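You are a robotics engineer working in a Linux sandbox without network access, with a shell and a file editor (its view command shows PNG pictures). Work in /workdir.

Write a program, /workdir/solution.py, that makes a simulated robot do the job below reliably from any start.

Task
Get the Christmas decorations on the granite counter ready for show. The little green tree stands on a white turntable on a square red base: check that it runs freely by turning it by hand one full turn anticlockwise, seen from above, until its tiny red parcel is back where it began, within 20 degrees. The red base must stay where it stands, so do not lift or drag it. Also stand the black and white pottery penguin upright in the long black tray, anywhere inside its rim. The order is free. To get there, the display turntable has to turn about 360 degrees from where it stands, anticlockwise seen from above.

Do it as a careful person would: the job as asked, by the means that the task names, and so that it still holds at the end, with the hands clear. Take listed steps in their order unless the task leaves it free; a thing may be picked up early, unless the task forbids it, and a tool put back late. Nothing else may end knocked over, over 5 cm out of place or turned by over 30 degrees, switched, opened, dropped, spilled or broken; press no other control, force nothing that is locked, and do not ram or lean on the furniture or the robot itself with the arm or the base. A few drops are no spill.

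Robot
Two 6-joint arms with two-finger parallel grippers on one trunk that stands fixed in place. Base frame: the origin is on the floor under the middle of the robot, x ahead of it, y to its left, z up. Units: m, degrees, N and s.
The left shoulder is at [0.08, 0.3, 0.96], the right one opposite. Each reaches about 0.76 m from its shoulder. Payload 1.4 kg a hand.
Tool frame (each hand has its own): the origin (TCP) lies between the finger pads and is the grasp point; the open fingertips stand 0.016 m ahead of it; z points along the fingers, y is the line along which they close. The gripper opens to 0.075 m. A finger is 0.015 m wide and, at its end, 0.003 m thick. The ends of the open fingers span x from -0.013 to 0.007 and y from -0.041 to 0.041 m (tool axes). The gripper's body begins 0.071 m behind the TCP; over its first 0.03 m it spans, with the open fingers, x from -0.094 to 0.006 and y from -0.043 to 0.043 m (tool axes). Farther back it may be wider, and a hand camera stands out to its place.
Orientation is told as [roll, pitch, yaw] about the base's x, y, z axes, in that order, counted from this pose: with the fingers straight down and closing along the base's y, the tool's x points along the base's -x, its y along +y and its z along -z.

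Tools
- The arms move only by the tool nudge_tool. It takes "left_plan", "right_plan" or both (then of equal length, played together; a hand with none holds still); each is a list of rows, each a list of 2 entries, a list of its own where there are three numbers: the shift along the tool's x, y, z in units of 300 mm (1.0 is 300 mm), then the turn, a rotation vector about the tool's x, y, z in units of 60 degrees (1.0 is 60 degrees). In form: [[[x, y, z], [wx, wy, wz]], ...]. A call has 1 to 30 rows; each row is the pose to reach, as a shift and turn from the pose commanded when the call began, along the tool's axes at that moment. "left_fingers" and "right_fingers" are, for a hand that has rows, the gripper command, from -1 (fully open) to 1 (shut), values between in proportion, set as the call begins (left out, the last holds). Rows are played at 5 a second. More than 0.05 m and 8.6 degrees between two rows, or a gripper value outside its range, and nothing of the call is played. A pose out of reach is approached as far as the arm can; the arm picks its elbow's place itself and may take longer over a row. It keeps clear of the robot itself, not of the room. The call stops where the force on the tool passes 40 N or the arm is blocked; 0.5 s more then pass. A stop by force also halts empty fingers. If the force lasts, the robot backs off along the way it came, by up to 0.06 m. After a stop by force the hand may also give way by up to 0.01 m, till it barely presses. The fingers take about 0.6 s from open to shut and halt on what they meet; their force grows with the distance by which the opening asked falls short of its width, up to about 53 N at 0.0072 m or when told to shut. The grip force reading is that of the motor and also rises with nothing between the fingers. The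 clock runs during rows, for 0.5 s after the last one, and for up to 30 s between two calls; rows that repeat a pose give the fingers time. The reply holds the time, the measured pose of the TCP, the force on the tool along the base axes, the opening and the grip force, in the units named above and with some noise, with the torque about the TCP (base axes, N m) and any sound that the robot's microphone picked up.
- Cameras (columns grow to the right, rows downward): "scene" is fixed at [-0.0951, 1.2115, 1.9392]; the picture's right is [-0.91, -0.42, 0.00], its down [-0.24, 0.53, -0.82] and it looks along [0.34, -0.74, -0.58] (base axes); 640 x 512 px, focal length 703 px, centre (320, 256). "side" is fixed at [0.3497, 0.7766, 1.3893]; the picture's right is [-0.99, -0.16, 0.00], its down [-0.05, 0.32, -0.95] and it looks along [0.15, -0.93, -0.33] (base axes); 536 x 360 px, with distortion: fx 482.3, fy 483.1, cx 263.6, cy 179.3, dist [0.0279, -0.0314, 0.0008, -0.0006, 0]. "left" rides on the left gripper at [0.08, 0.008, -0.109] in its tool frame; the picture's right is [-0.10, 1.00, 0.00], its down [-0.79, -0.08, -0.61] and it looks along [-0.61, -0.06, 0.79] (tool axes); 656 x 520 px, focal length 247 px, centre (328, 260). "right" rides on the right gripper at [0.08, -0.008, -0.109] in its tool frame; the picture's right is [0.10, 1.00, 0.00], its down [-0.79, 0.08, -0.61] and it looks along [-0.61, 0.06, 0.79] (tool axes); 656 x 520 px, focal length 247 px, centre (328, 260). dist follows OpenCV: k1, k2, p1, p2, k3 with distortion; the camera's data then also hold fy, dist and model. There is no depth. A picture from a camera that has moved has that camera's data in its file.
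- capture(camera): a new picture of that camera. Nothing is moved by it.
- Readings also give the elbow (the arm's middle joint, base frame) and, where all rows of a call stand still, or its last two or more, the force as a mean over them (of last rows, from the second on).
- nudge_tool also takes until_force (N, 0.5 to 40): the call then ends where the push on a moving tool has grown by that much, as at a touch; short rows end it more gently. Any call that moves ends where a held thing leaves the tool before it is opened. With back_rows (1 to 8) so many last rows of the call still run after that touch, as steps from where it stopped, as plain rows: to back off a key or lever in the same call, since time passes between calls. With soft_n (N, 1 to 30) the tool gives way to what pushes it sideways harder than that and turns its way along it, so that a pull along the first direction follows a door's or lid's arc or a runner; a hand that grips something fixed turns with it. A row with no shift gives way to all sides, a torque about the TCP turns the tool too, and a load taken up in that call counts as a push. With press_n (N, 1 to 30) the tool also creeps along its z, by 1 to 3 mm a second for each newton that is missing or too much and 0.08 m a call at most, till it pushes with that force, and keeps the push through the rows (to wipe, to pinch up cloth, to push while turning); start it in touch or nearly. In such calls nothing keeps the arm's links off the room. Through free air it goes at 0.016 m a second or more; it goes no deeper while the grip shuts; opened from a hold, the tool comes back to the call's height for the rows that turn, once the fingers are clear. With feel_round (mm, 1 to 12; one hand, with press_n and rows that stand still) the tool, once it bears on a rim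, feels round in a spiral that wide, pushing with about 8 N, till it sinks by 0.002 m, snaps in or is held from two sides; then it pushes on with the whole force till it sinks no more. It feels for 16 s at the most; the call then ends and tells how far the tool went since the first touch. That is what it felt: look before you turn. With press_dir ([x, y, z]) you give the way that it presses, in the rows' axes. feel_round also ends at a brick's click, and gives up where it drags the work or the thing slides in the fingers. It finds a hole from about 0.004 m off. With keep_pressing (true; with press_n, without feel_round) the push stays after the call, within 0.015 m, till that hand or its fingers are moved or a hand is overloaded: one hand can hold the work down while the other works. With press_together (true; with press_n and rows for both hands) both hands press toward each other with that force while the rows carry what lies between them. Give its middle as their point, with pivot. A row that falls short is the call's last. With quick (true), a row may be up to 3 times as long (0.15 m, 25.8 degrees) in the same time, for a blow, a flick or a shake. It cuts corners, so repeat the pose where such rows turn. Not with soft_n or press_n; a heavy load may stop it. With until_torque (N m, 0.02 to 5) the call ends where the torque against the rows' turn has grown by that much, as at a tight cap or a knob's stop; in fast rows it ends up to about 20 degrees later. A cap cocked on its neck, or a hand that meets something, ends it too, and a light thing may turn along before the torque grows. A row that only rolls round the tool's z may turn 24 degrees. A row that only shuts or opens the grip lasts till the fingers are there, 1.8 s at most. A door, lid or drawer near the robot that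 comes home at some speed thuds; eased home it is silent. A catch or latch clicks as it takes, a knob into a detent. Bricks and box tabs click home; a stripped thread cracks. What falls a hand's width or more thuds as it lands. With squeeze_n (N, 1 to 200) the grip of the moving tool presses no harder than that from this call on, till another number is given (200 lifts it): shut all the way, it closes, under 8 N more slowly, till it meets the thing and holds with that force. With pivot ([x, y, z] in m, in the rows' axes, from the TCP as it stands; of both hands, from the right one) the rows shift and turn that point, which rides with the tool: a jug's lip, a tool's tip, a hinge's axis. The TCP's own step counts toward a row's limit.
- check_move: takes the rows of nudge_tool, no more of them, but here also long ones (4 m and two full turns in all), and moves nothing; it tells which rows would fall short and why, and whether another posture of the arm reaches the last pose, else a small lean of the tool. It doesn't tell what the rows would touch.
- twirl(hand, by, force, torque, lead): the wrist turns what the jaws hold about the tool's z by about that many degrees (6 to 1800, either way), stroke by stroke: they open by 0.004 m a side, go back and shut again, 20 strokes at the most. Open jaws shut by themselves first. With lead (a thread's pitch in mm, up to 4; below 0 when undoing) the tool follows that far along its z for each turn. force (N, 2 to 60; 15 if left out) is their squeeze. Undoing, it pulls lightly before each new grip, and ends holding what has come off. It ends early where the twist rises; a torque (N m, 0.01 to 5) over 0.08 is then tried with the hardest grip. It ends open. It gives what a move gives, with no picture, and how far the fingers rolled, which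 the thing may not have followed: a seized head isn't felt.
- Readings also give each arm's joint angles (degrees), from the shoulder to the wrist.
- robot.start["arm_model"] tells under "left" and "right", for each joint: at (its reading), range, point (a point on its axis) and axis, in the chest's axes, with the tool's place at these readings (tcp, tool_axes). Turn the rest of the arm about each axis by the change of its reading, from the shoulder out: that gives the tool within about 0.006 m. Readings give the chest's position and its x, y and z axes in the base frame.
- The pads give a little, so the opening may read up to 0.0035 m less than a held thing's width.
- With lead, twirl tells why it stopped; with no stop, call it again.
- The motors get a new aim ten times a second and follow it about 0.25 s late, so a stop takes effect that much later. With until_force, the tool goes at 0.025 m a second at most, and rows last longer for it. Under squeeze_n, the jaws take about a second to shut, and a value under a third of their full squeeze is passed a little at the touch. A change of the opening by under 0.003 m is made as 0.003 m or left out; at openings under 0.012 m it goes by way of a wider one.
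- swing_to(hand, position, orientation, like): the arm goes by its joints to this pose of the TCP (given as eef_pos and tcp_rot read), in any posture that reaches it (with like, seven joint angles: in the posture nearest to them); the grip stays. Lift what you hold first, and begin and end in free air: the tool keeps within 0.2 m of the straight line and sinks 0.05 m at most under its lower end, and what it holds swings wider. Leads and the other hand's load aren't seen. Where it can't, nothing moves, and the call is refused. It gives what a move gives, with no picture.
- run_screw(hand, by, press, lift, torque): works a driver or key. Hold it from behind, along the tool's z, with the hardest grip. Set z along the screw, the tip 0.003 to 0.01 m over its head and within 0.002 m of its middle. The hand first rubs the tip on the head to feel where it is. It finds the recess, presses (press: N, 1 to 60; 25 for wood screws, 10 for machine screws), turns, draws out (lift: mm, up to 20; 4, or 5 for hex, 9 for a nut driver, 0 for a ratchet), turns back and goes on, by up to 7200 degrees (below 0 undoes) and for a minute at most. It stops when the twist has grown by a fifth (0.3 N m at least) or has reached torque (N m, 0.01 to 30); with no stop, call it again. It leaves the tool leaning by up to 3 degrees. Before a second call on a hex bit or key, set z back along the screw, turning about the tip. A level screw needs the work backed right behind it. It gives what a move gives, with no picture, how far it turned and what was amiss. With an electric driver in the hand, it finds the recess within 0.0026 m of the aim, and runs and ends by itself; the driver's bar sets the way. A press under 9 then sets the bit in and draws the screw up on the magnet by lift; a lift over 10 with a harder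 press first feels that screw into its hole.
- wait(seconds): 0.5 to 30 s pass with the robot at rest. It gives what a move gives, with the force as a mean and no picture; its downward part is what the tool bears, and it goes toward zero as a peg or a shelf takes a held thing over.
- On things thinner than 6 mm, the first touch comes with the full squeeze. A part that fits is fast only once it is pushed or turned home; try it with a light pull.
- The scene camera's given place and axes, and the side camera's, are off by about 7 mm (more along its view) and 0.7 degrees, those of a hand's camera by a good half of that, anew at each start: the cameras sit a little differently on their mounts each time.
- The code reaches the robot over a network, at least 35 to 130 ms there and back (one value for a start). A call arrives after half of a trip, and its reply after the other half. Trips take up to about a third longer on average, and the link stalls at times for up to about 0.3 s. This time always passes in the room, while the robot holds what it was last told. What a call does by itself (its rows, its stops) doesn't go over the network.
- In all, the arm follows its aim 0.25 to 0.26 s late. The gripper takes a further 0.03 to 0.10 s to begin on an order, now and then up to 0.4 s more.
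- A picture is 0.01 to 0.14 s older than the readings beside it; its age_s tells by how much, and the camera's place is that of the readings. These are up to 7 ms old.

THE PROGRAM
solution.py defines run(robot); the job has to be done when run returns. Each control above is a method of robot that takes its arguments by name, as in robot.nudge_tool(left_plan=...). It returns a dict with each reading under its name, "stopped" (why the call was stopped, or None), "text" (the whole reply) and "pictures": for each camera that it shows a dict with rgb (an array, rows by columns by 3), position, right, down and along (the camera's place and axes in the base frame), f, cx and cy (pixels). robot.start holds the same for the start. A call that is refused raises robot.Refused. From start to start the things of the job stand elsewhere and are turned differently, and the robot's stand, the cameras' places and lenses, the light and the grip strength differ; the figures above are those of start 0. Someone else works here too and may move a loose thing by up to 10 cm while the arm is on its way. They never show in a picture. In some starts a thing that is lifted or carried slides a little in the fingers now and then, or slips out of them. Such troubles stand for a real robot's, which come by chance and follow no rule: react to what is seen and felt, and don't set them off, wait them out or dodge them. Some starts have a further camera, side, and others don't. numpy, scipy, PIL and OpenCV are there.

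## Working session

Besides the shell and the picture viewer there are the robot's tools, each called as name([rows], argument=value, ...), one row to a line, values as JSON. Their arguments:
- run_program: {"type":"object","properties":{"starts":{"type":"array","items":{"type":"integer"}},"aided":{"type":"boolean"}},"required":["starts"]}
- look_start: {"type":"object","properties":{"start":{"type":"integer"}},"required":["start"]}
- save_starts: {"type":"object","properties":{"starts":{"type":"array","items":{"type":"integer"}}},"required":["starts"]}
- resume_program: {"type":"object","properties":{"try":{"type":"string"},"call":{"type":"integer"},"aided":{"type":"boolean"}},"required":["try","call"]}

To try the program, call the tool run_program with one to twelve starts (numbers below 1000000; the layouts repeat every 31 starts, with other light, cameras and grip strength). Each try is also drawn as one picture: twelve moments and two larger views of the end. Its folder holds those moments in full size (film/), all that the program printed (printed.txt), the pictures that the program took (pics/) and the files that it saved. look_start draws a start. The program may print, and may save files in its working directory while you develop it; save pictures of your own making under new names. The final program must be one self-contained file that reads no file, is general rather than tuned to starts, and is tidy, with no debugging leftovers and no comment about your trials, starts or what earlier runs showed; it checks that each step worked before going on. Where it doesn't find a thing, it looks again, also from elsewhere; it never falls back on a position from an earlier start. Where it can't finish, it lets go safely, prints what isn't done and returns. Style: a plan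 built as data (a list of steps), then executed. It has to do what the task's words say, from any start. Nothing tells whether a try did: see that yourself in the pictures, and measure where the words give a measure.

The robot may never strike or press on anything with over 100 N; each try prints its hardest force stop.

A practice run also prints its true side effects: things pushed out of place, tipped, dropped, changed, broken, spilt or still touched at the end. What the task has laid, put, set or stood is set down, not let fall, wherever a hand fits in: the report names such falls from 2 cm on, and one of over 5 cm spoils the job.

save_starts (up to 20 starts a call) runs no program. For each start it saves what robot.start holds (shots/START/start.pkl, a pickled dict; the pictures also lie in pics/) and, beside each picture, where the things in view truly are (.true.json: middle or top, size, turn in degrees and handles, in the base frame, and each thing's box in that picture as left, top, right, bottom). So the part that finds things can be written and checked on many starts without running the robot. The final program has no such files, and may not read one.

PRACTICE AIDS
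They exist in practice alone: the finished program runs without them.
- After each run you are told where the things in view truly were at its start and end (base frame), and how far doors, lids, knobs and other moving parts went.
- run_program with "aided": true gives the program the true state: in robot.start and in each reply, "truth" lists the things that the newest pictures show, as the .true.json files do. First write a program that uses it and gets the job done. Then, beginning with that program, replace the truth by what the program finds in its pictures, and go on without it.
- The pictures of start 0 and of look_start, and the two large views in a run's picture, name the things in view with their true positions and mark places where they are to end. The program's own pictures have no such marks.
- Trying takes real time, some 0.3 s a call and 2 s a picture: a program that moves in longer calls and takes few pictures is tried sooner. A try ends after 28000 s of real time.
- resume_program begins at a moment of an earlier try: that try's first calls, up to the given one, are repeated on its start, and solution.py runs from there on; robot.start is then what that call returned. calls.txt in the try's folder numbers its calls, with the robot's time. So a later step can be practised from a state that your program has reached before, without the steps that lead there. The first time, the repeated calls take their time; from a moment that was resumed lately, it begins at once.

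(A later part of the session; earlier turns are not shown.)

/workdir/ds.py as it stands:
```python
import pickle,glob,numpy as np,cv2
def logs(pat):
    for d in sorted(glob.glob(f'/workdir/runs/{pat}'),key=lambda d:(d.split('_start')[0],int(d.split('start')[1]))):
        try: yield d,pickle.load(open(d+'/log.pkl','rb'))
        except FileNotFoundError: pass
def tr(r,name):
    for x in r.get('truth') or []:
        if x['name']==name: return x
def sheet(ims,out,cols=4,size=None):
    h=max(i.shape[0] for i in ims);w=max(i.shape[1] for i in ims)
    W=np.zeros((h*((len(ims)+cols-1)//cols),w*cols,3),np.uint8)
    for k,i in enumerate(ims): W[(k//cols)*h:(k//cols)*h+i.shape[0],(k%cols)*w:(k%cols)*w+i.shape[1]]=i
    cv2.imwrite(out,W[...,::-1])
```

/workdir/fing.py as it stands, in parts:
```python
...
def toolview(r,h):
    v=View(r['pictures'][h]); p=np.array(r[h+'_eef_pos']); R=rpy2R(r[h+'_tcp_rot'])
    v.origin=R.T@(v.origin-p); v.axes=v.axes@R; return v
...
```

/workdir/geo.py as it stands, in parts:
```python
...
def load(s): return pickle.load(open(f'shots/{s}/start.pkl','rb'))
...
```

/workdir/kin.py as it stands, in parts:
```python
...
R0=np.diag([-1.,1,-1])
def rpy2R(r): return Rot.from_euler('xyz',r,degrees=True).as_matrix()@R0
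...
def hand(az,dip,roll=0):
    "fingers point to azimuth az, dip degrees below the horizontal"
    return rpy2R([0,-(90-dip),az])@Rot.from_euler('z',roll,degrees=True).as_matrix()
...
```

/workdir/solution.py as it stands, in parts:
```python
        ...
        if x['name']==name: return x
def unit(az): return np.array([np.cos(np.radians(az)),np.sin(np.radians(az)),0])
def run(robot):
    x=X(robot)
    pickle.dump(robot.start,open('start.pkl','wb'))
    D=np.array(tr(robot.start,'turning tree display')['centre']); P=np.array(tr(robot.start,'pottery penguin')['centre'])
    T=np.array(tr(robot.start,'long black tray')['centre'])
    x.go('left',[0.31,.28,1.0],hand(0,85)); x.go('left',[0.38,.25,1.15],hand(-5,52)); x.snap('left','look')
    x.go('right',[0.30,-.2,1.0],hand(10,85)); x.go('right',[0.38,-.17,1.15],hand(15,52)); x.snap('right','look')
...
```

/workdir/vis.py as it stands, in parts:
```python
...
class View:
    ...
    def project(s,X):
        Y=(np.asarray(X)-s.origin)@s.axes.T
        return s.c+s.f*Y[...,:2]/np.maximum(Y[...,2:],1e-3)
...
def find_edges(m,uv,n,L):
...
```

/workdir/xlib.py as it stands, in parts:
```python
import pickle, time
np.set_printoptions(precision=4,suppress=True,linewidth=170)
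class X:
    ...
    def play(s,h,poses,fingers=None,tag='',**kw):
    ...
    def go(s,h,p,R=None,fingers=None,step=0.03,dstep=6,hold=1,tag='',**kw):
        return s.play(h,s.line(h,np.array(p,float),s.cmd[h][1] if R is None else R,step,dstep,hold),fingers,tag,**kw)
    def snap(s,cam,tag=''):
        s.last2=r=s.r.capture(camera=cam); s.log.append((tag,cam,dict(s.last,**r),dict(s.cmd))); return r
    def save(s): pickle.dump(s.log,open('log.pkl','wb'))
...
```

View /tmp/a.png

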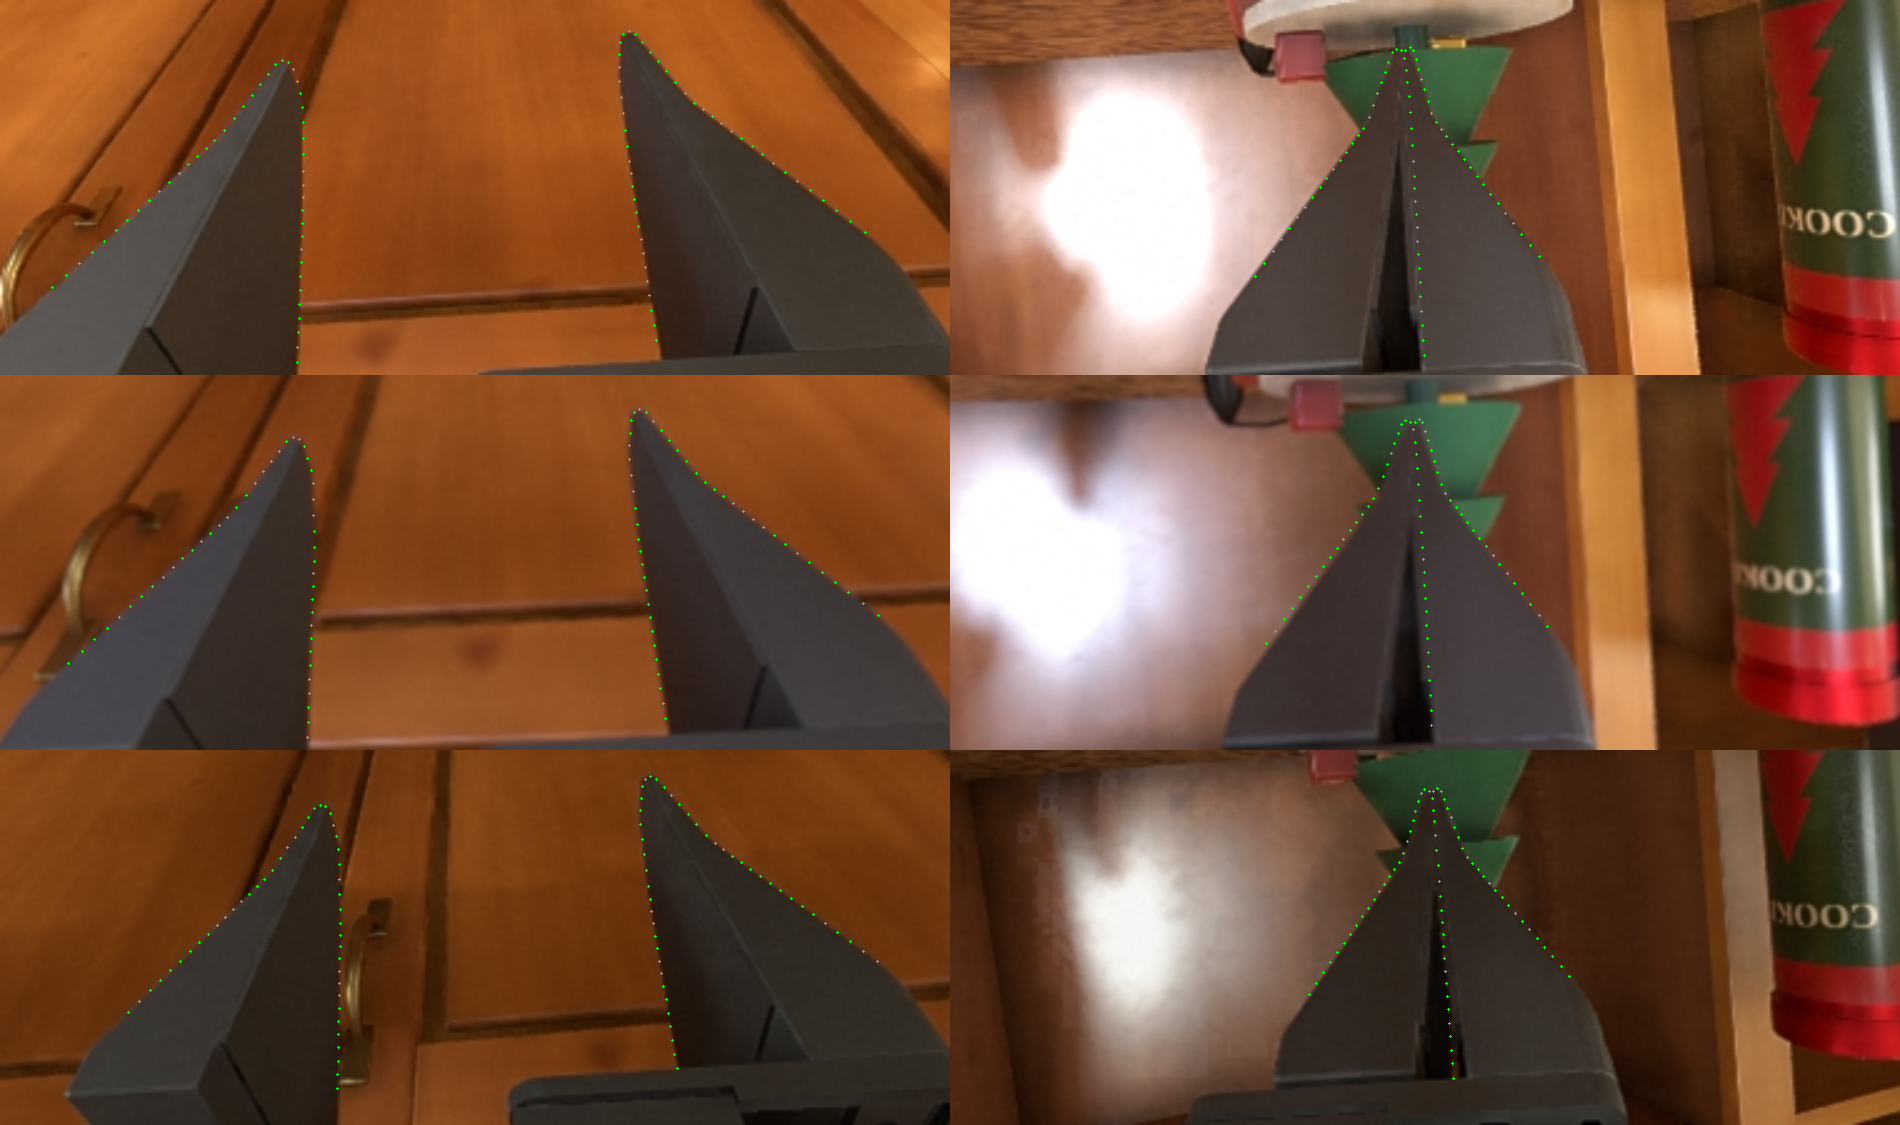

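```bash
cd /workdir; cat >> vis.py <<'E'
FINGER_LINE=np.array([[-0.0399,0,-0.0348],[-0.0177,0,0.0001],[-0.0049,0,0.0144],[0.0053,0,0.0142],[0.0069,0.0021,0.0133],[0.0084,0.0061,-0.0159],[0.0089,0.0202,-0.0508]])
FINGER_SOLID=np.vstack([FINGER_LINE,[[-.06,0,-.062],[.011,0,-.062],[.011,.028,-.062],[-.06,.028,-.062]]])
def calibrate(r,h):
    "returns the camera's true (origin, axes) in the tool frame"
    v=View(r['pictures'][h]); p=np.array(r[h+'_eef_pos']); R=rpy2R(r[h+'_tcp_rot'])
    v.origin=R.T@(v.origin-p); v.axes=v.axes@R
    ns=[14,5,3,2,7,16]
    A=np.concatenate([a+(b-a)*((np.arange(n)+.5)/n)[:,None] for a,b,n in zip(FINGER_LINE,FINGER_LINE[1:],ns)]); T=np.repeat(np.diff(FINGER_LINE,axis=0),ns,0)
    A=A+[0,r[h+'_width']/2,0]; A=np.vstack([A,A*[1,-1,1]]); T=np.vstack([T,T*[1,-1,1]]); sg=np.repeat([1,-1],sum(ns))
    x=np.zeros(6); mv=lambda X,x: Rot.from_rotvec(x[3:]).apply(X)+x[:3]
    for L in(22,16,10,6,4,3,2,2):
        uv=v.project(mv(A,x)); d=v.project(mv(A+.01*T,x))-uv; d/=np.linalg.norm(d,axis=1)[:,None]; n=np.stack([d[:,1],-d[:,0]],1)*sg[:,None]
        off,g=find_edges(v.maps['dark'],uv,n,L); ok=g>15; t=uv+n*off[:,None]
        x=least_squares(lambda x:np.r_[((v.project(mv(A,x))-t)*n).sum(1)[ok],x/np.r_[[.003]*3,[.006]*3]*.5],x,loss='cauchy',f_scale=.3*L,x_scale=1e-3).x
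    Q=Rot.from_rotvec(x[3:]).as_matrix()
    return Q.T@(v.origin-x[:3]),v.axes@Q,np.mean(ok&(np.abs(off)<1))
def handview(r,h,cal):
    v=View(r['pictures'][h]); p=np.array(r[h+'_eef_pos']); R=rpy2R(r[h+'_tcp_rot'])
    v.origin=p+R@cal[0]; v.axes=cal[1]@R.T; w=r[h+'_width']; v.p=p; v.R=R
    m=np.zeros(v.rgb.shape[:2],np.uint8)
    body=np.array([[x,y,z] for x in(-.094,.012) for y in(-.045,.045) for z in(-.058,-.14)])
    for S in((FINGER_SOLID+[0,w/2,0]),(FINGER_SOLID+[0,w/2,0])*[1,-1,1],body,np.array([[x,y,z] for x in(-.06,.012) for y in(-w/2-.028,w/2+.028) for z in(-.058,-.075)])):
        cv2.fillConvexPoly(m,cv2.convexHull(np.round(v.project(p+S@R.T)).astype(np.int32)),1)
    v.hidden=cv2.dilate(m,np.ones((7,7),np.uint8))>0
    return v
def ring(r,z,n=48):
    a=np.arange(n)*2*np.pi/n; return np.stack([r*np.cos(a),r*np.sin(a),z+0*a],1)
def lathe(prof,n=48): return np.vstack([ring(r,z,n) for r,z in prof])
def rbox(hx,hy,r,z,n=16):
    c=ring(r,z,n); c=c@Rot.from_euler('z',np.pi/n).as_matrix().T
    return c+np.sign(c)*[hx-r,hy-r,0]
def outline(v,parts,R,t,gap=3.0):
    "contour samples: part, vertex pair, share, image point, outward normal"
    out=[];polys=[]
    for P,col in parts:
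        uv=v.project(P@R.T+t); idx=cv2.convexHull(uv.astype(np.float32),returnPoints=False)[:,0]; polys.append((idx,uv[idx]))
    lab=np.full(v.rgb.shape[:2],-1,np.int8)
    for k,(idx,poly) in enumerate(polys): cv2.fillConvexPoly(lab,np.round(poly*16).astype(np.int32),k,shift=4)
    H,W=lab.shape
    for k,(idx,poly) in enumerate(polys):
        if parts[k][1] is None: continue
        e=np.roll(poly,-1,0)-poly; l=np.linalg.norm(e,axis=1)+1e-9; c=np.r_[0,np.cumsum(l)]
        s=np.arange(gap/2,c[-1],gap); j=np.searchsorted(c,s,'right')-1; lam=(s-c[j])/l[j]
        uv=poly[j]+e[j]*lam[:,None]; n=np.stack([e[j,1],-e[j,0]],1)/l[j,None]
        n*=np.sign(((uv-poly.mean(0))*n).sum(1))[:,None]
        ok=(uv>4).all(1)&(uv<[W-5,H-5]).all(1)
        at=lambda M,d:M[tuple(np.clip(np.round(uv+n*d).astype(int),0,[W-1,H-1])[:,::-1].T)]
        same=[i for i,p in enumerate(parts) if p[1]==parts[k][1]]
        ok&=(at(lab,-1.5)==k)&~np.isin(at(lab,2),same)&(at(lab,2)<k)&~at(v.hidden,0)
        out.append((k,idx[j][ok],np.roll(idx,-1)[j][ok],lam[ok],uv[ok],n[ok]))
    return out,lab
def points(parts,C): return np.vstack([parts[k][0][a]*(1-l[:,None])+parts[k][0][b]*l[:,None] for k,a,b,l,_,_ in C])
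def matches(v,parts,R,t,L):
    C,_=outline(v,parts,R,t); T=[];G=[]
    for k,a,b,l,uv,n in C:
        off,g=find_edges(v.maps[parts[k][1]],uv,n,L) if len(uv) else (np.zeros(0),np.zeros(0))
        T.append(uv+n*off[:,None]);G.append(g)
    return C,np.vstack(T),np.vstack([c[5] for c in C]),np.concatenate(G)
def fit(v,parts,R0,t0,sig_t,sig_r,Ls=(14,10,7,5,3,2,2),start=None,gmin=8):
    x=np.zeros(6) if start is None else np.r_[start[1]-t0,Rot.from_matrix(start[0]@R0.T).as_rotvec()]
    sig=np.r_[np.broadcast_to(sig_t,3),np.radians(np.broadcast_to(sig_r,3))]
    pose=lambda x:(Rot.from_rotvec(x[3:]).as_matrix()@R0,t0+x[:3])
    for L in Ls:
        C,T,N,G=matches(v,parts,*pose(x),L); X=points(parts,C); ok=G>gmin
        def res(x): R,t=pose(x); return ((v.project(X@R.T+t)-T)*N).sum(1)
        for it in range(4):
            r=res(x); J=np.stack([(res(x+1e-6*e)-r)/1e-6 for e in np.eye(6)],1)
            W=ok/(1+(r/(.3*L))**2)/max(1,.5*L)**2
            x=x-np.linalg.solve(J.T@(W[:,None]*J)+np.diag(sig**-2.),J.T@(W*r)+x/sig**2)
    return (*pose(x),np.mean(ok&(np.abs(r)<1.2)) if len(r) else 0,len(r))
def draw(v,parts,R,t,k=3,pad=25):
    C,_=outline(v,parts,R,t); U=np.vstack([c[4] for c in C]+[v.project(t[None])]); c=(U.min(0)+U.max(0))/2; h=(U.max(0)-U.min(0)).max()/2+pad; k=200/h
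    im=cv2.warpAffine(v.rgb,np.array([[k,0,200-k*c[0]],[0,k,200-k*c[1]]]),(400,400),flags=cv2.INTER_CUBIC)
    im=(255*(im/255)**.7).astype(np.uint8)
    for u in U: cv2.circle(im,tuple(np.round((u-c)*k+200).astype(int)),1,(0,255,255),-1)
    return im[::-1,::-1]
E
cat > dims.py <<'E'
from ds import *
exec(open('kin.py').read()); exec(open('vis.py').read())
np.set_printoptions(precision=4,suppress=True,linewidth=150)
def learn(items,model,d0,sig,Ls=(4,3,3,2,2,2),gmin=8):
    d=np.array(d0,float); d0=d.copy()
    for L in Ls:
        H=np.diag(1/np.array(sig)**2); g=-(d-d0)/np.array(sig)**2; back=[];allr=[]
        base=model(d); var=[model(d+1e-6*e) for e in np.eye(len(d))]
        for it in items:
            v,R,t=it[:3]; C,T,N,G=matches(v,base,R,t,L); X=points(base,C)
            f=lambda X,R,t:((v.project(X@R.T+t)-T)*N).sum(1)
            r=f(X,R,t); W=(G>gmin)/(1+(r/(.3*L))**2); allr.append(r)
            Jx=np.stack([(f(X,Rot.from_rotvec(1e-6*e[3:]).as_matrix()@R,t+1e-6*e[:3])-r)/1e-6 for e in np.eye(6)],1)
            Jp=np.stack([(f(points(m,C),R,t)-r)/1e-6 for m in var],1)
            A=Jx.T@(W[:,None]*Jx)+np.diag([1e4]*3+[400]*3); B=Jx.T@(W[:,None]*Jp); a=-Jx.T@(W*r); Ai=np.linalg.inv(A)
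            H+=Jp.T@(W[:,None]*Jp)-B.T@Ai@B; g+=-Jp.T@(W*r)-B.T@Ai@a; back.append((Ai,a,B))
        dp=np.linalg.solve(H,g); d+=dp
        for it,(Ai,a,B) in zip(items,back):
            x=Ai@(a-B@dp); it[1]=Rot.from_rotvec(x[3:]).as_matrix()@it[1]; it[2]=it[2]+x[:3]
        print(L,np.median(np.abs(np.concatenate(allr))),d)
    return d
def display(d):
    z0,rd,zd0,zd1,r1,z1,t1,r2,z2,t2,r3,z3,t3=d
    return [(np.vstack([rbox(.06,.06,.003,z0),rbox(.06,.06,.003,.047),rbox(.0591,.0591,.0021,.0491),rbox(.057,.057,.0005,.05)]),'red'),
      (lathe([(rd,zd0),(rd,zd1)]),'white'),
      (lathe([(r1,z1),(0,t1)]),'green'),(lathe([(r2,z2),(0,t2)]),'green'),(lathe([(r3,z3),(0,t3)]),'green')]
if __name__=='__main__':
    d=[.003,.055,.051,.058,.034,.068,.125,.027,.098,.15,.018,.128,.163]
    items=[];ims=[]
    for dd,L in logs('004_*'):
        st=pickle.load(open(dd+'/start.pkl','rb')); cal={h:calibrate(st,h) for h in('left','right')}
        D=np.array(tr(st,'turning tree display')['centre'])-[0,0,.025]
        o=[]
        for j in(0,1,2,3,4,5,6,7):
            h=L[j][1]; v=handview(L[j][2],h,cal[h])
            R,t,q,n=fit(v,display(d),np.eye(3),D,.02,4,Ls=(25,20,14,10,7,5,3,2))
            o.append(round(q,2))
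            if q>.45: items.append([v,R,t,D,dd,j])
        print(dd[-10:],cal['left'][2],cal['right'][2],o)
    d=learn(items,display,d,[.005]*13)
    for j in (2,4,5,6):
        E=np.array([np.r_[(it[2]-it[3])*1000,np.degrees(Rot.from_matrix(it[1]).as_rotvec())] for it in items if it[5]==j]);print(j);print(E.round(1))
    sheet([draw(it[0],display(d),it[1],it[2]) for it in items[:8]+items[-4:]],'/tmp/a.png')
E
python3 dims.py
```

```text
004_start1 0.9787234042553191 1.0 [np.float64(0.64), np.float64(0.73), np.float64(0.67), np.float64(0.62), np.float64(0.61), np.float64(0.52), np.float64(0.62), np.float64(0.64)]
004_start3 0.9893617021276596 0.9893617021276596 [np.float64(0.63), np.float64(0.66), np.float64(0.85), np.float64(0.59), np.float64(0.6), np.float64(0.65), np.float64(0.55), np.float64(0.63)]
004_start5 0.9787234042553191 0.9680851063829787 [np.float64(0.62), np.float64(0.85), np.float64(0.79), np.float64(0.62), np.float64(0.62), np.float64(0.58), np.float64(0.62), np.float64(0.67)]
004_start7 1.0 1.0 [np.float64(0.77), np.float64(0.8), np.float64(0.61), np.float64(0.68), np.float64(0.66), np.float64(0.56), np.float64(0.61), np.float64(0.8)]
004_start8 0.9893617021276596 1.0 [np.float64(0.68), np.float64(0.85), np.float64(0.68), np.float64(0.6), np.float64(0.63), np.float64(0.58), np.float64(0.67), np.float64(0.66)]
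04_start11 1.0 0.9787234042553191 [np.float64(0.77), np.float64(0.8), np.float64(0.72), np.float64(0.58), np.float64(0.65), np.float64(0.58), np.float64(0.62), np.float64(0.86)]
04_start13 1.0 0.9787234042553191 [np.float64(0.6), np.float64(0.84), np.float64(0.62), np.float64(0.58), np.float64(0.56), np.float64(0.55), np.float64(0.54), np.float64(0.69)]
04_start14 0.9893617021276596 0.9787234042553191 [np.float64(0.67), np.float64(0.58), np.float64(0.84), np.float64(0.57), np.float64(0.61), np.float64(0.55), np.float64(0.54), np.float64(0.66)]
04_start16 0.9893617021276596 0.9680851063829787 [np.float64(0.64), np.float64(0.75), np.float64(0.67), np.float64(0.61), np.float64(0.58), np.float64(0.57), np.float64(0.61), np.float64(0.64)]
04_start20 1.0 1.0 [np.float64(0.6), np.float64(0.83), np.float64(0.67), np.float64(0.59), np.float64(0.62), np.float64(0.56), np.float64(0.64), np.float64(0.7)]
04_start26 1.0 1.0 [np.float64(0.64), np.float64(0.72), np.float64(0.65), np.float64(0.57), np.float64(0.63), np.float64(0.58), np.float64(0.6), np.float64(0.56)]
04_start30 0.9574468085106383 1.0 [np.float64(0.66), np.float64(0.86), np.float64(0.64), np.float64(0.64), np.float64(0.61), np.float64(0.52), np.float64(0.64), np.float64(0.62)]
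4 0.6690639149966082 [0.0069 0.0555 0.0518 0.0577 0.0331 0.0693 0.1246 0.0262 0.0996 0.1455 0.0175 0.1284 0.1614]
3 0.3265130739074488 [0.0079 0.0556 0.0519 0.0577 0.033  0.0696 0.1249 0.0262 0.0999 0.1448 0.0175 0.1284 0.1612]
3 0.2261122454005247 [0.0081 0.0556 0.052  0.0577 0.033  0.0697 0.1254 0.0262 0.1001 0.1444 0.0175 0.1284 0.1613]
2 0.20474454505188192 [0.0081 0.0556 0.052  0.0577 0.0331 0.0697 0.1256 0.0263 0.1002 0.1443 0.0175 0.1284 0.1613]
2 0.1924318172783126 [0.0082 0.0556 0.0519 0.0577 0.0331 0.0697 0.1257 0.0263 0.1002 0.1443 0.0175 0.1284 0.1613]
2 0.18884417992699426 [0.0082 0.0556 0.0519 0.0578 0.0331 0.0697 0.1258 0.0263 0.1002 0.1443 0.0175 0.1284 0.1613]
2
[[ -0.2   2.7  -5.6  -0.1   1.    0.9]
 [ -2.7   2.5 -10.2   0.8   1.7  -0.5]
 [ -1.6  -1.4  -8.2  -1.3   1.7   1.5]
 [  0.1  -8.9   0.5  -1.6   0.4  -0.8]
 [  6.9   1.3   4.3   0.2  -1.1   0.6]
 [  3.   -8.2   5.4  -2.9  -0.    3.2]
 [  0.1   2.1  -5.    0.4   0.5  -0.1]
 [ -9.3  -7.7 -20.8  -1.9   3.9  -0.8]
 [  2.6   5.5  -2.6   1.1   0.2   0.1]
 [  4.3 -18.6  11.4  -4.4  -1.6   1.3]
 [ -5.7   3.8 -14.7   1.4   3.   -1.8]
 [  6.4   0.    4.5  -0.2  -1.3   0.8]]
4
[[  2.    2.1  -4.3   0.1   0.6   0.9]
 [  0.5   0.9  -8.6   0.7   1.4  -0.7]
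 [  1.4   1.1  -7.1  -1.1   1.3   1.7]
 [  1.   -5.3   1.1  -2.    0.1  -0.5]
 [  4.8   0.8   4.6   0.3  -1.3   0.7]
 [  2.7  -3.4   5.4  -3.1  -0.2   3.1]
 [  1.9   1.6  -4.1   0.5   0.2  -0.1]
 [ -3.1  -4.2 -18.4  -2.    3.7  -0.8]
 [  3.4   3.2  -1.9   1.3  -0.1   0.2]
 [  2.6 -10.4  10.6  -4.7  -1.6   1.3]
 [ -0.8   0.3 -12.6   1.3   2.5  -2.1]
 [  4.7   0.1   4.4  -0.1  -1.6   0.8]]
5
[[  3.2   1.6  -2.5  -0.1   0.    0.8]
 [  1.6   2.   -8.1   1.3   1.7  -0.7]
 [  4.1   0.4  -6.7  -1.2   0.3   1. ]
 [  2.2  -4.9  -0.6  -1.8   0.1  -0.7]
 [  3.7  -2.4   6.6  -0.1  -1.9   0.4]
 [  3.2  -5.5   7.4  -4.4  -1.7   2.6]
 [  2.9   0.5  -2.9   0.4   0.2  -0.5]
 [  0.5  -0.4 -21.5  -0.8   3.9  -1.2]
 [  3.1   2.    0.9   1.1  -0.4  -0.1]
 [  2.4 -12.6   8.5  -5.3  -1.9   0.9]
 [ -0.6   3.6 -12.6   2.3   3.5  -1.3]
 [  3.7  -2.5   6.6  -0.8  -2.1   0.5]]
6
[[  2.    0.3  -5.8  -0.2   1.3   0.5]
 [  2.   -1.5  -8.    0.2   1.1  -0.8]
 [  0.5  -2.3  -6.6  -1.8   2.1   0.8]
 [  0.   -2.    4.5  -1.9   0.1  -1.1]
 [  3.6   1.3   4.1   0.3  -1.2   0.1]
 [  0.1  -1.9   4.4  -2.7   1.4   2.4]
 [  2.5   0.1  -4.4   0.3   0.5  -0.2]
 [ -1.3  -9.3 -15.3  -2.7   3.3  -1.2]
 [  3.6   2.   -3.1   1.   -0.   -0. ]
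 [ -0.8  -5.4  14.7  -4.   -0.9   0.2]
 [  2.   -1.5 -12.8   1.1   1.7  -1.5]
 [  3.4   0.9   4.5  -0.2  -1.1   0.3]]
```

View /tmp/a.png

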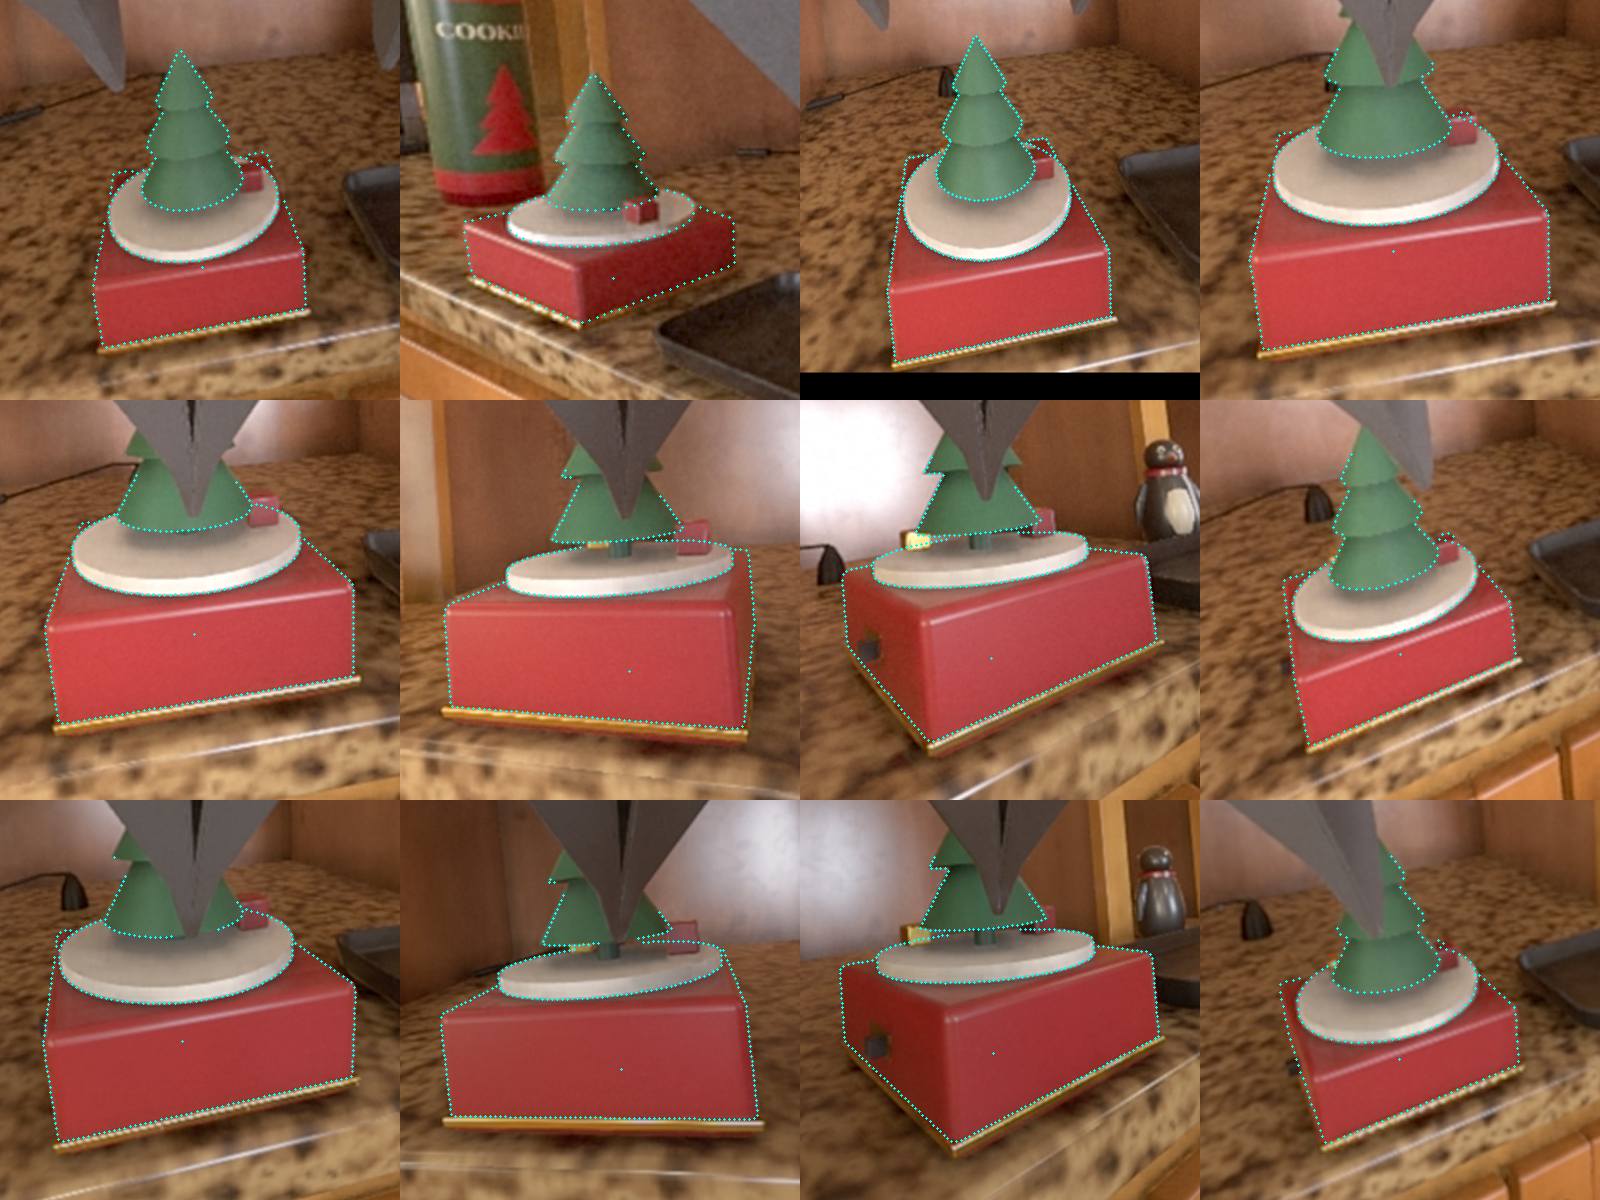

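```bash
cd /workdir; python3 - <<'E'
s=open('xlib.py').read()
s=s.replace("import pickle, time","import pickle, time, builtins\n_f=open('out.txt','w')\ndef print(*a): builtins.print(*a,file=_f,flush=True)")
s+='''
def unit(az): return np.array([np.cos(np.radians(az)),np.sin(np.radians(az)),0])
DISPLAY=[(np.vstack([rbox(.0594,.0594,.003,.0082),rbox(.0594,.0594,.003,.047),rbox(.0585,.0585,.0021,.0491),rbox(.0565,.0565,.0005,.05)]),'red'),
      (lathe([(.055,.052),(.055,.0578)]),'white'),
      (lathe([(.0328,.0696),(0,.125)]),'green'),(lathe([(.026,.0997),(0,.1435)]),'green'),(lathe([(.0173,.1276),(0,.160)]),'green')]
TIP=np.array([.0065,0,.0145])
'''
open('xlib.py','w').write(s)
E
cat > e3.py <<'E'
def run(robot):
    x=X(robot); st=robot.start
    pickle.dump(robot.start,open('start.pkl','wb'))
    cal={h:calibrate(st,h) for h in('left','right')}
    D=np.array(tr(st,'turning tree display')['centre'])-[0,0,.025]
    x.go('left',[0.31,.28,1.0],hand(0,85)); x.go('left',[0.38,.25,1.15],hand(-5,52))
    x.go('right',[0.30,-.2,1.0],hand(10,85)); x.go('right',[0.38,-.17,1.15],hand(15,52)); x.go('right',[.45,D[1]-.27,1.15],hand(50,40))
    pose={h:(np.eye(3),D) for h in cal}
    def see(h,tag,Ls=(14,10,7,5,3,2,2)):
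        r=x.snap(h,tag); v=handview(x.log[-1][2],h,cal[h]); R,t,q,n=fit(v,DISPLAY,np.eye(3),D,.02,4,Ls=Ls,start=pose[h]); pose[h]=(R,t)
        tip=R.T@(v.p+v.R@TIP-t); a=tr(r,'turning tree display'); b=tr(r,'display turntable')
        if h=='left': print(f'   SEE {tag} q {q:.2f} tip r {np.hypot(*tip[:2])*1000:.1f} az {np.degrees(np.arctan2(tip[1],tip[0]))%360:.1f} h {(tip[2]-.0578)*1000:.1f}',a and (a['centre'],a['yaw']),b and b['now'])
        else: print('   WITNESS',round(q,2),((t-D)*1000).round(1),np.degrees(Rot.from_matrix(R).as_rotvec()).round(1))
    az=np.degrees(np.arctan2(D[1]-.3,D[0]-.06)); dip=45
    def at(a,r,h):
        R,t=pose['left']; H=R@hand(az,dip)
        return t+R@(r*unit(a)+[0,0,.0578+h])-H@TIP,H
    x.go('left',*at(az+180,.09,.07),fingers=1,hold=2); see('left','far',(25,20,14,10,7,5,3,2)); see('right','w',(25,20,14,10,7,5,3,2))
    for depth in (4,8,12,16,8):
        a0=az+180-45
        x.go('left',*at(a0,.06,.03),tag='hover'); see('left','hover')
        x.go('left',*at(a0,.049,.01),step=.01,tag='hover'); see('left','hover')
        x.go('left',*at(a0,.049,-depth/1000),step=.005,tag='down'); see('left','down')
        for k in range(2):
            x.play('left',[at(a0+45*k+a,.049,-depth/1000) for a in np.arange(9,46,9)],tag='arc'); see('left',f'arc {depth}')
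        x.go('left',*at(a0+90,.052,.025),step=.01,tag='up'); see('left','up'); see('right','w')
        x.go('left',*at(a0+45,.075,.03),tag='back')
    x.save()
E
cat kin.py vis.py xlib.py e3.py > solution.py
```

```text
(no output)
```

run_program(starts=[1], aided=true)

```text
start 1: the program ran to its end; ended at 72 s after 78 calls; force stops 0; side effects: none; picture: runs/005_start1/film.png
truly, at the start (base frame, m): display turntable middle [0.55, 0.269, 1.014], turned to 0.0 degrees (shut 0.0, open 360.0); pottery penguin middle [0.648, -0.027, 0.994], turned -120.0 degrees; black tray top [0.55, -0.045, 0.938], turned -90.0 degrees; left stocking holder middle [0.245, -0.49, 0.893], turned -90.0 degrees; turning tree display middle [0.55, 0.27, 0.959], turned -90.0 degrees; long black tray middle [0.55, -0.045, 0.945], turned -90.0 degrees; tall cookie tin middle [0.6, 0.515, 1.048], turned -90.0 degrees; left christmas stocking middle [0.212, -0.488, 0.558], its own corners [[0.249, -0.392, 0.457], [0.196, -0.53, 0.342], [0.167, -0.602, 0.735], [0.212, -0.488, 0.821]], 20% lying open; near cupboard left door middle [0.493, 0.448, 0.509], turned to 0.0 degrees (shut 0.0, open 88.0)
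truly, at the end (base frame, m): display turntable middle [0.55, 0.27, 1.014], turned to 214.5 degrees (shut 0.0, open 360.0); pottery penguin middle [0.648, -0.027, 0.994], turned -120.0 degrees; black tray top [0.55, -0.045, 0.938], turned -90.0 degrees; turning tree display middle [0.551, 0.27, 0.959], turned -90.0 degrees; long black tray middle [0.55, -0.045, 0.945], turned -90.0 degrees; tall cookie tin middle [0.6, 0.515, 1.048], turned -90.0 degrees; cookie tin lid middle [0.6, 0.515, 1.155], turned -90.0 degrees; candle snuffer middle [0.85, 0.382, 0.956], turned -90.0 degrees; ceramic cottage middle [0.75, 0.197, 1.354], turned -90.0 degrees
truly, parts that move: display turntable turns from 0 (shut) to 360 (open) degrees: 0 at the start, -0.9 to 214.5 on the way, 214.5 at the end; near cupboard left door turns from 0 (shut) to 88 (open) degrees: 0 at the start, 0 to 0 on the way, 0 at the end; turning display switch slides from 0 (shut) to 10 (open) mm: 0 at the start, 0 to 0 on the way, 0 at the end
```

```bash
cd /workdir; cat $(ls -d runs/* | tail -1)/out.txt | cut -c1-170 | sed 's/left at \[[^]]*\]//; s/w 0.0 g.*//'
```

```text
 t=1.8  err mm [-0.5  1.4 -2.5] deg [0.  0.7 0. ] F [-1.6, 1.3, -2.5] w 0.075 g 0.1 stop None
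 t=3.8  err mm [-2.3  0.5 -4. ] deg [-0.1  1.  -0. ] F [1.3, 0.3, 0.9] w 0.075 g 0.0 stop None
 t=5.6 right at [ 0.298  -0.1999  0.9956] err mm [-2.   0.1 -4.4] deg [-0.2  0.9 -0.2] F [0.0, -0.3, -2.3] w 0.075 g 0.0 stop None
 t=7.7 right at [ 0.377  -0.1708  1.1489] err mm [-3.  -0.8 -1.1] deg [ 0.2  0.4 -0.3] F [1.8, 1.0, 2.0] w 0.075 g 0.2 stop None
 t=10.0 right at [ 0.4504 -0.0014  1.1523] err mm [ 0.4 -1.4  2.3] deg [ 0.3 -0.4 -0.5] F [-6.6, -4.6, -8.1] w 0.075 g 0.1 stop None
 t=11.8  err mm [-1.9  0.9  5.7] deg [-0.2 -0.6  0.3] F [-0.3, -1.4, 1.4] 
   SEE far q 0.96 tip r 92.1 az 177.4 h 79.2 ([0.55, 0.27, 0.959], -90.0) 0.0
   WITNESS 0.93 [-2.8 19.6 28.8] [ 5.4  1.2 -1.4]
hover t=13.7  err mm [-3.7 -0.5 -1. ] deg [-0.1  0.4 -0.1] F [-1.3, -0.4, -0.9] 
   SEE hover q 0.98 tip r 64.5 az 134.4 h 28.2 ([0.55, 0.27, 0.959], -90.0) 0.0
hover t=15.3  err mm [-0.6  0.3  4.4] deg [ 0.1 -0.  -0.1] F [-0.3, 1.2, 2.1] 
   SEE hover q 0.98 tip r 51.1 az 130.7 h 14.2 ([0.55, 0.27, 0.959], -90.0) 0.0
down t=16.9  err mm [0.5 0.5 5.6] deg [ 0.1 -0.3  0. ] F [0.5, 1.0, 0.6] 
   SEE down q 0.97 tip r 49.3 az 131.1 h 1.5 ([0.55, 0.27, 0.959], -90.0) 0.0
arc t=18.7  err mm [6.1 1.6 4.2] deg [-0.2 -1.  -0.3] F [2.6, 0.2, 1.7] 
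   SEE arc 4 q 0.95 tip r 42.5 az 173.9 h 0.6 ([0.55, 0.27, 0.959], -90.0) -0.0
arc t=20.5  err mm [0.4 2.2 4.5] deg [-0.4 -1.1 -0.2] F [-7.1, 1.5, -3.7] 
   SEE arc 4 q 0.97 tip r 46.8 az 220.6 h 0.6 ([0.55, 0.27, 0.959], -90.0) -0.0
up t=22.1  err mm [-0.6  0.7  0.3] deg [-0.2  0.  -0.2] F [-4.7, 1.3, -2.9] 
   SEE up q 0.96 tip r 51.6 az 220.9 h 24.9 ([0.55, 0.27, 0.959], -90.0) -0.0
   WITNESS 0.86 [-2.3 19.1 28.8] [ 5.5  1.1 -1.5]
back t=23.7  err mm [ 3.3  0.9 -0.7] deg [-0.1 -0.1  0.5] F [1.0, -0.2, -0.3] 
hover t=25.0  err mm [-1.1  0.6  0.4] deg [-0.  -0.3  0.4] F [-5.1, 0.2, -3.0] 
   SEE hover q 0.98 tip r 60.2 az 134.2 h 30.8 ([0.55, 0.27, 0.959], -90.0) -0.0
hover t=26.6  err mm [-1.   0.9  4.4] deg [ 0.1 -0.3  0.1] F [-3.2, -0.3, -0.4] 
   SEE hover q 0.98 tip r 52.0 az 130.0 h 14.4 ([0.55, 0.27, 0.959], -90.0) -0.0
down t=28.4  err mm [1.7 2.  8.5] deg [ 0.1 -1.  -0. ] F [-0.4, 0.6, 1.6] 
   SEE down q 0.96 tip r 49.8 az 128.5 h 0.5 ([0.55, 0.27, 0.959], -90.0) -0.9
arc t=30.3  err mm [6.6 1.4 8.1] deg [ 0.1 -1.9 -0.1] F [3.3, 0.4, 3.4] 
   SEE arc 8 q 0.93 tip r 41.7 az 174.1 h 0.6 ([0.55, 0.27, 0.959], -90.0) 16.2
arc t=32.1  err mm [3.1 0.6 8.3] deg [-0.3 -1.9 -0.2] F [-3.5, 1.0, 0.2] 
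   SEE arc 8 q 0.94 tip r 45.7 az 224.1 h 0.6 ([0.55, 0.27, 0.959], -90.0) 22.2
up t=33.9  err mm [0.3 0.3 1.4] deg [-0.1 -0.3 -0.5] F [-3.9, 0.5, -2.0] 
   SEE up q 0.97 tip r 51.7 az 222.3 h 26.2 ([0.55, 0.27, 0.959], -90.0) 22.2
   WITNESS 0.84 [-1.5 19.6 28.5] [ 5.4  1.2 -1.5]
back t=35.5  err mm [2.6 0.  0.6] deg [ 0.1 -0.4  0.4] F [-0.3, -0.7, -0.9] 
hover t=36.8  err mm [-2.3  0.3  0.7] deg [ 0.  -0.2  0.4] F [-4.3, -0.5, -1.8] 
   SEE hover q 0.98 tip r 61.1 az 134.5 h 31.0 ([0.55, 0.27, 0.959], -90.0) 22.2
hover t=38.4  err mm [-1.   1.8  5.7] deg [ 0.1 -0.4  0. ] F [-0.2, -0.4, 1.3] 
   SEE hover q 1.00 tip r 52.7 az 129.7 h 15.8 ([0.55, 0.27, 0.959], -90.0) 22.2
down t=40.5  err mm [ 6.9  1.3 12.2] deg [ 0.1 -2.4 -0.1] F [3.5, 0.6, 3.6] 
   SEE down q 0.94 tip r 45.6 az 123.8 h 0.4 ([0.55, 0.27, 0.959], -90.0) 22.1
arc t=42.3  err mm [ 7.2  3.4 11.9] deg [ 0.5 -2.3  0.3] F [0.7, 1.0, 4.7] 
   SEE arc 12 q 0.95 tip r 41.6 az 170.7 h 0.6 ([0.55, 0.27, 0.959], -90.0) 49.7
arc t=44.1  err mm [ 6.1 -0.1 12.2] deg [-0.4 -2.9 -0.3] F [-4.4, 0.9, 0.1] 
   SEE arc 12 q 0.95 tip r 44.6 az 228.2 h 0.5 ([0.55, 0.27, 0.959], -90.0) 62.7
up t=45.9  err mm [-1.3  0.8 -2. ] deg [-0.3  0.1 -0.4] F [-4.8, 1.2, -4.0] 
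   SEE up q 0.98 tip r 52.1 az 220.8 h 22.2 ([0.55, 0.27, 0.959], -90.0) 62.7
   WITNESS 0.85 [-2.3 18.8 29. ] [ 5.3  1.3 -1.5]
back t=47.6  err mm [ 4.5 -0.2  0.2] deg [ 0.1 -0.4  0.3] F [6.2, -0.6, 1.6] 
hover t=48.8  err mm [-1.3  1.7  1.3] deg [ 0.2 -0.3  0.4] F [-4.5, -0.4, -2.4] 
   SEE hover q 0.97 tip r 61.8 az 133.4 h 32.1 ([0.55, 0.27, 0.959], -90.0) 62.7
hover t=50.4  err mm [-0.7  1.1  4.3] deg [ 0.1 -0.6 -0.2] F [-5.5, 0.5, -0.6] 
   SEE hover q 0.99 tip r 51.7 az 129.6 h 14.6 ([0.55, 0.27, 0.959], -90.0) 62.7
down t=52.6  err mm [ 7.4  0.2 16.2] deg [ 0.1 -3.  -0.2] F [2.0, 1.5, 3.0] 
   SEE down q 0.96 tip r 44.3 az 124.3 h 0.5 ([0.55, 0.27, 0.959], -90.0) 61.7
arc t=54.5  err mm [ 9.2  9.7 15.6] deg [ 1.2 -3.3  1.4] F [1.0, 1.8, 5.1] 
   SEE arc 16 q 0.91 tip r 41.3 az 159.8 h 0.6 ([0.55, 0.27, 0.959], -90.0) 92.9
arc t=56.3  err mm [ 8.2 -0.3 15.9] deg [-0.5 -3.7 -0.3] F [-3.8, 1.2, 0.5] 
   SEE arc 16 q 0.87 tip r 44.0 az 230.4 h 0.5 ([0.551, 0.27, 0.959], -90.0) 143.4
up t=58.3  err mm [-0.7 -0.4 -0.1] deg [-0.  -0.3 -0.4] F [-4.9, 1.4, -2.3] 
   SEE up q 0.98 tip r 52.9 az 222.4 h 24.0 ([0.551, 0.27, 0.959], -90.0) 143.4
   WITNESS 0.87 [-1.9 18.5 28.7] [ 5.4  1.2 -1.6]
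back t=59.9  err mm [ 3.5 -0.6  0.8] deg [ 0.2 -0.5  0.5] F [3.8, -1.1, 2.2] 
hover t=61.2  err mm [-2.6 -0.6 -1. ] deg [-0.  -0.2  0.4] F [-4.0, -1.7, -1.3] 
   SEE hover q 0.97 tip r 60.1 az 135.7 h 29.8 ([0.551, 0.27, 0.959], -90.0) 143.4
hover t=62.9  err mm [-0.7  1.5  5.6] deg [-0.1 -0.7 -0.2] F [0.9, 1.1, 2.7] 
   SEE hover q 0.99 tip r 52.7 az 129.3 h 15.3 ([0.551, 0.27, 0.959], -90.0) 143.4
down t=64.6  err mm [1.5 1.5 8.1] deg [ 0.  -1.2 -0.1] F [0.4, 1.1, 2.6] 
   SEE down q 0.96 tip r 49.5 az 128.9 h 0.6 ([0.551, 0.27, 0.959], -90.0) 142.7
arc t=66.4  err mm [7.1 1.1 8.3] deg [ 0.  -2.  -0.1] F [3.6, 0.5, 3.3] 
   SEE arc 8 q 0.93 tip r 41.6 az 174.6 h 0.7 ([0.551, 0.27, 0.959], -90.0) 164.9
arc t=68.2  err mm [3.6 0.3 8.3] deg [-0.3 -2.1 -0.3] F [-4.5, 1.6, -0.6] 
   SEE arc 8 q 0.92 tip r 45.7 az 225.2 h 0.5 ([0.551, 0.27, 0.959], -90.0) 214.5
up t=70.1  err mm [-1.4  0.9 -5.5] deg [-0.2  0.4 -0.4] F [-2.6, 0.6, -2.2] 
   SEE up q 0.95 tip r 52.4 az 220.7 h 18.7 ([0.551, 0.27, 0.959], -90.0) 214.5
   WITNESS 0.85 [-1.3 19.1 28.4] [ 5.4  1.2 -1.5]
back t=71.7  err mm [ 3.4 -3.3 -0.1] deg [-0.2 -0.6  0.2] F [3.5, -0.6, 1.8] 
```

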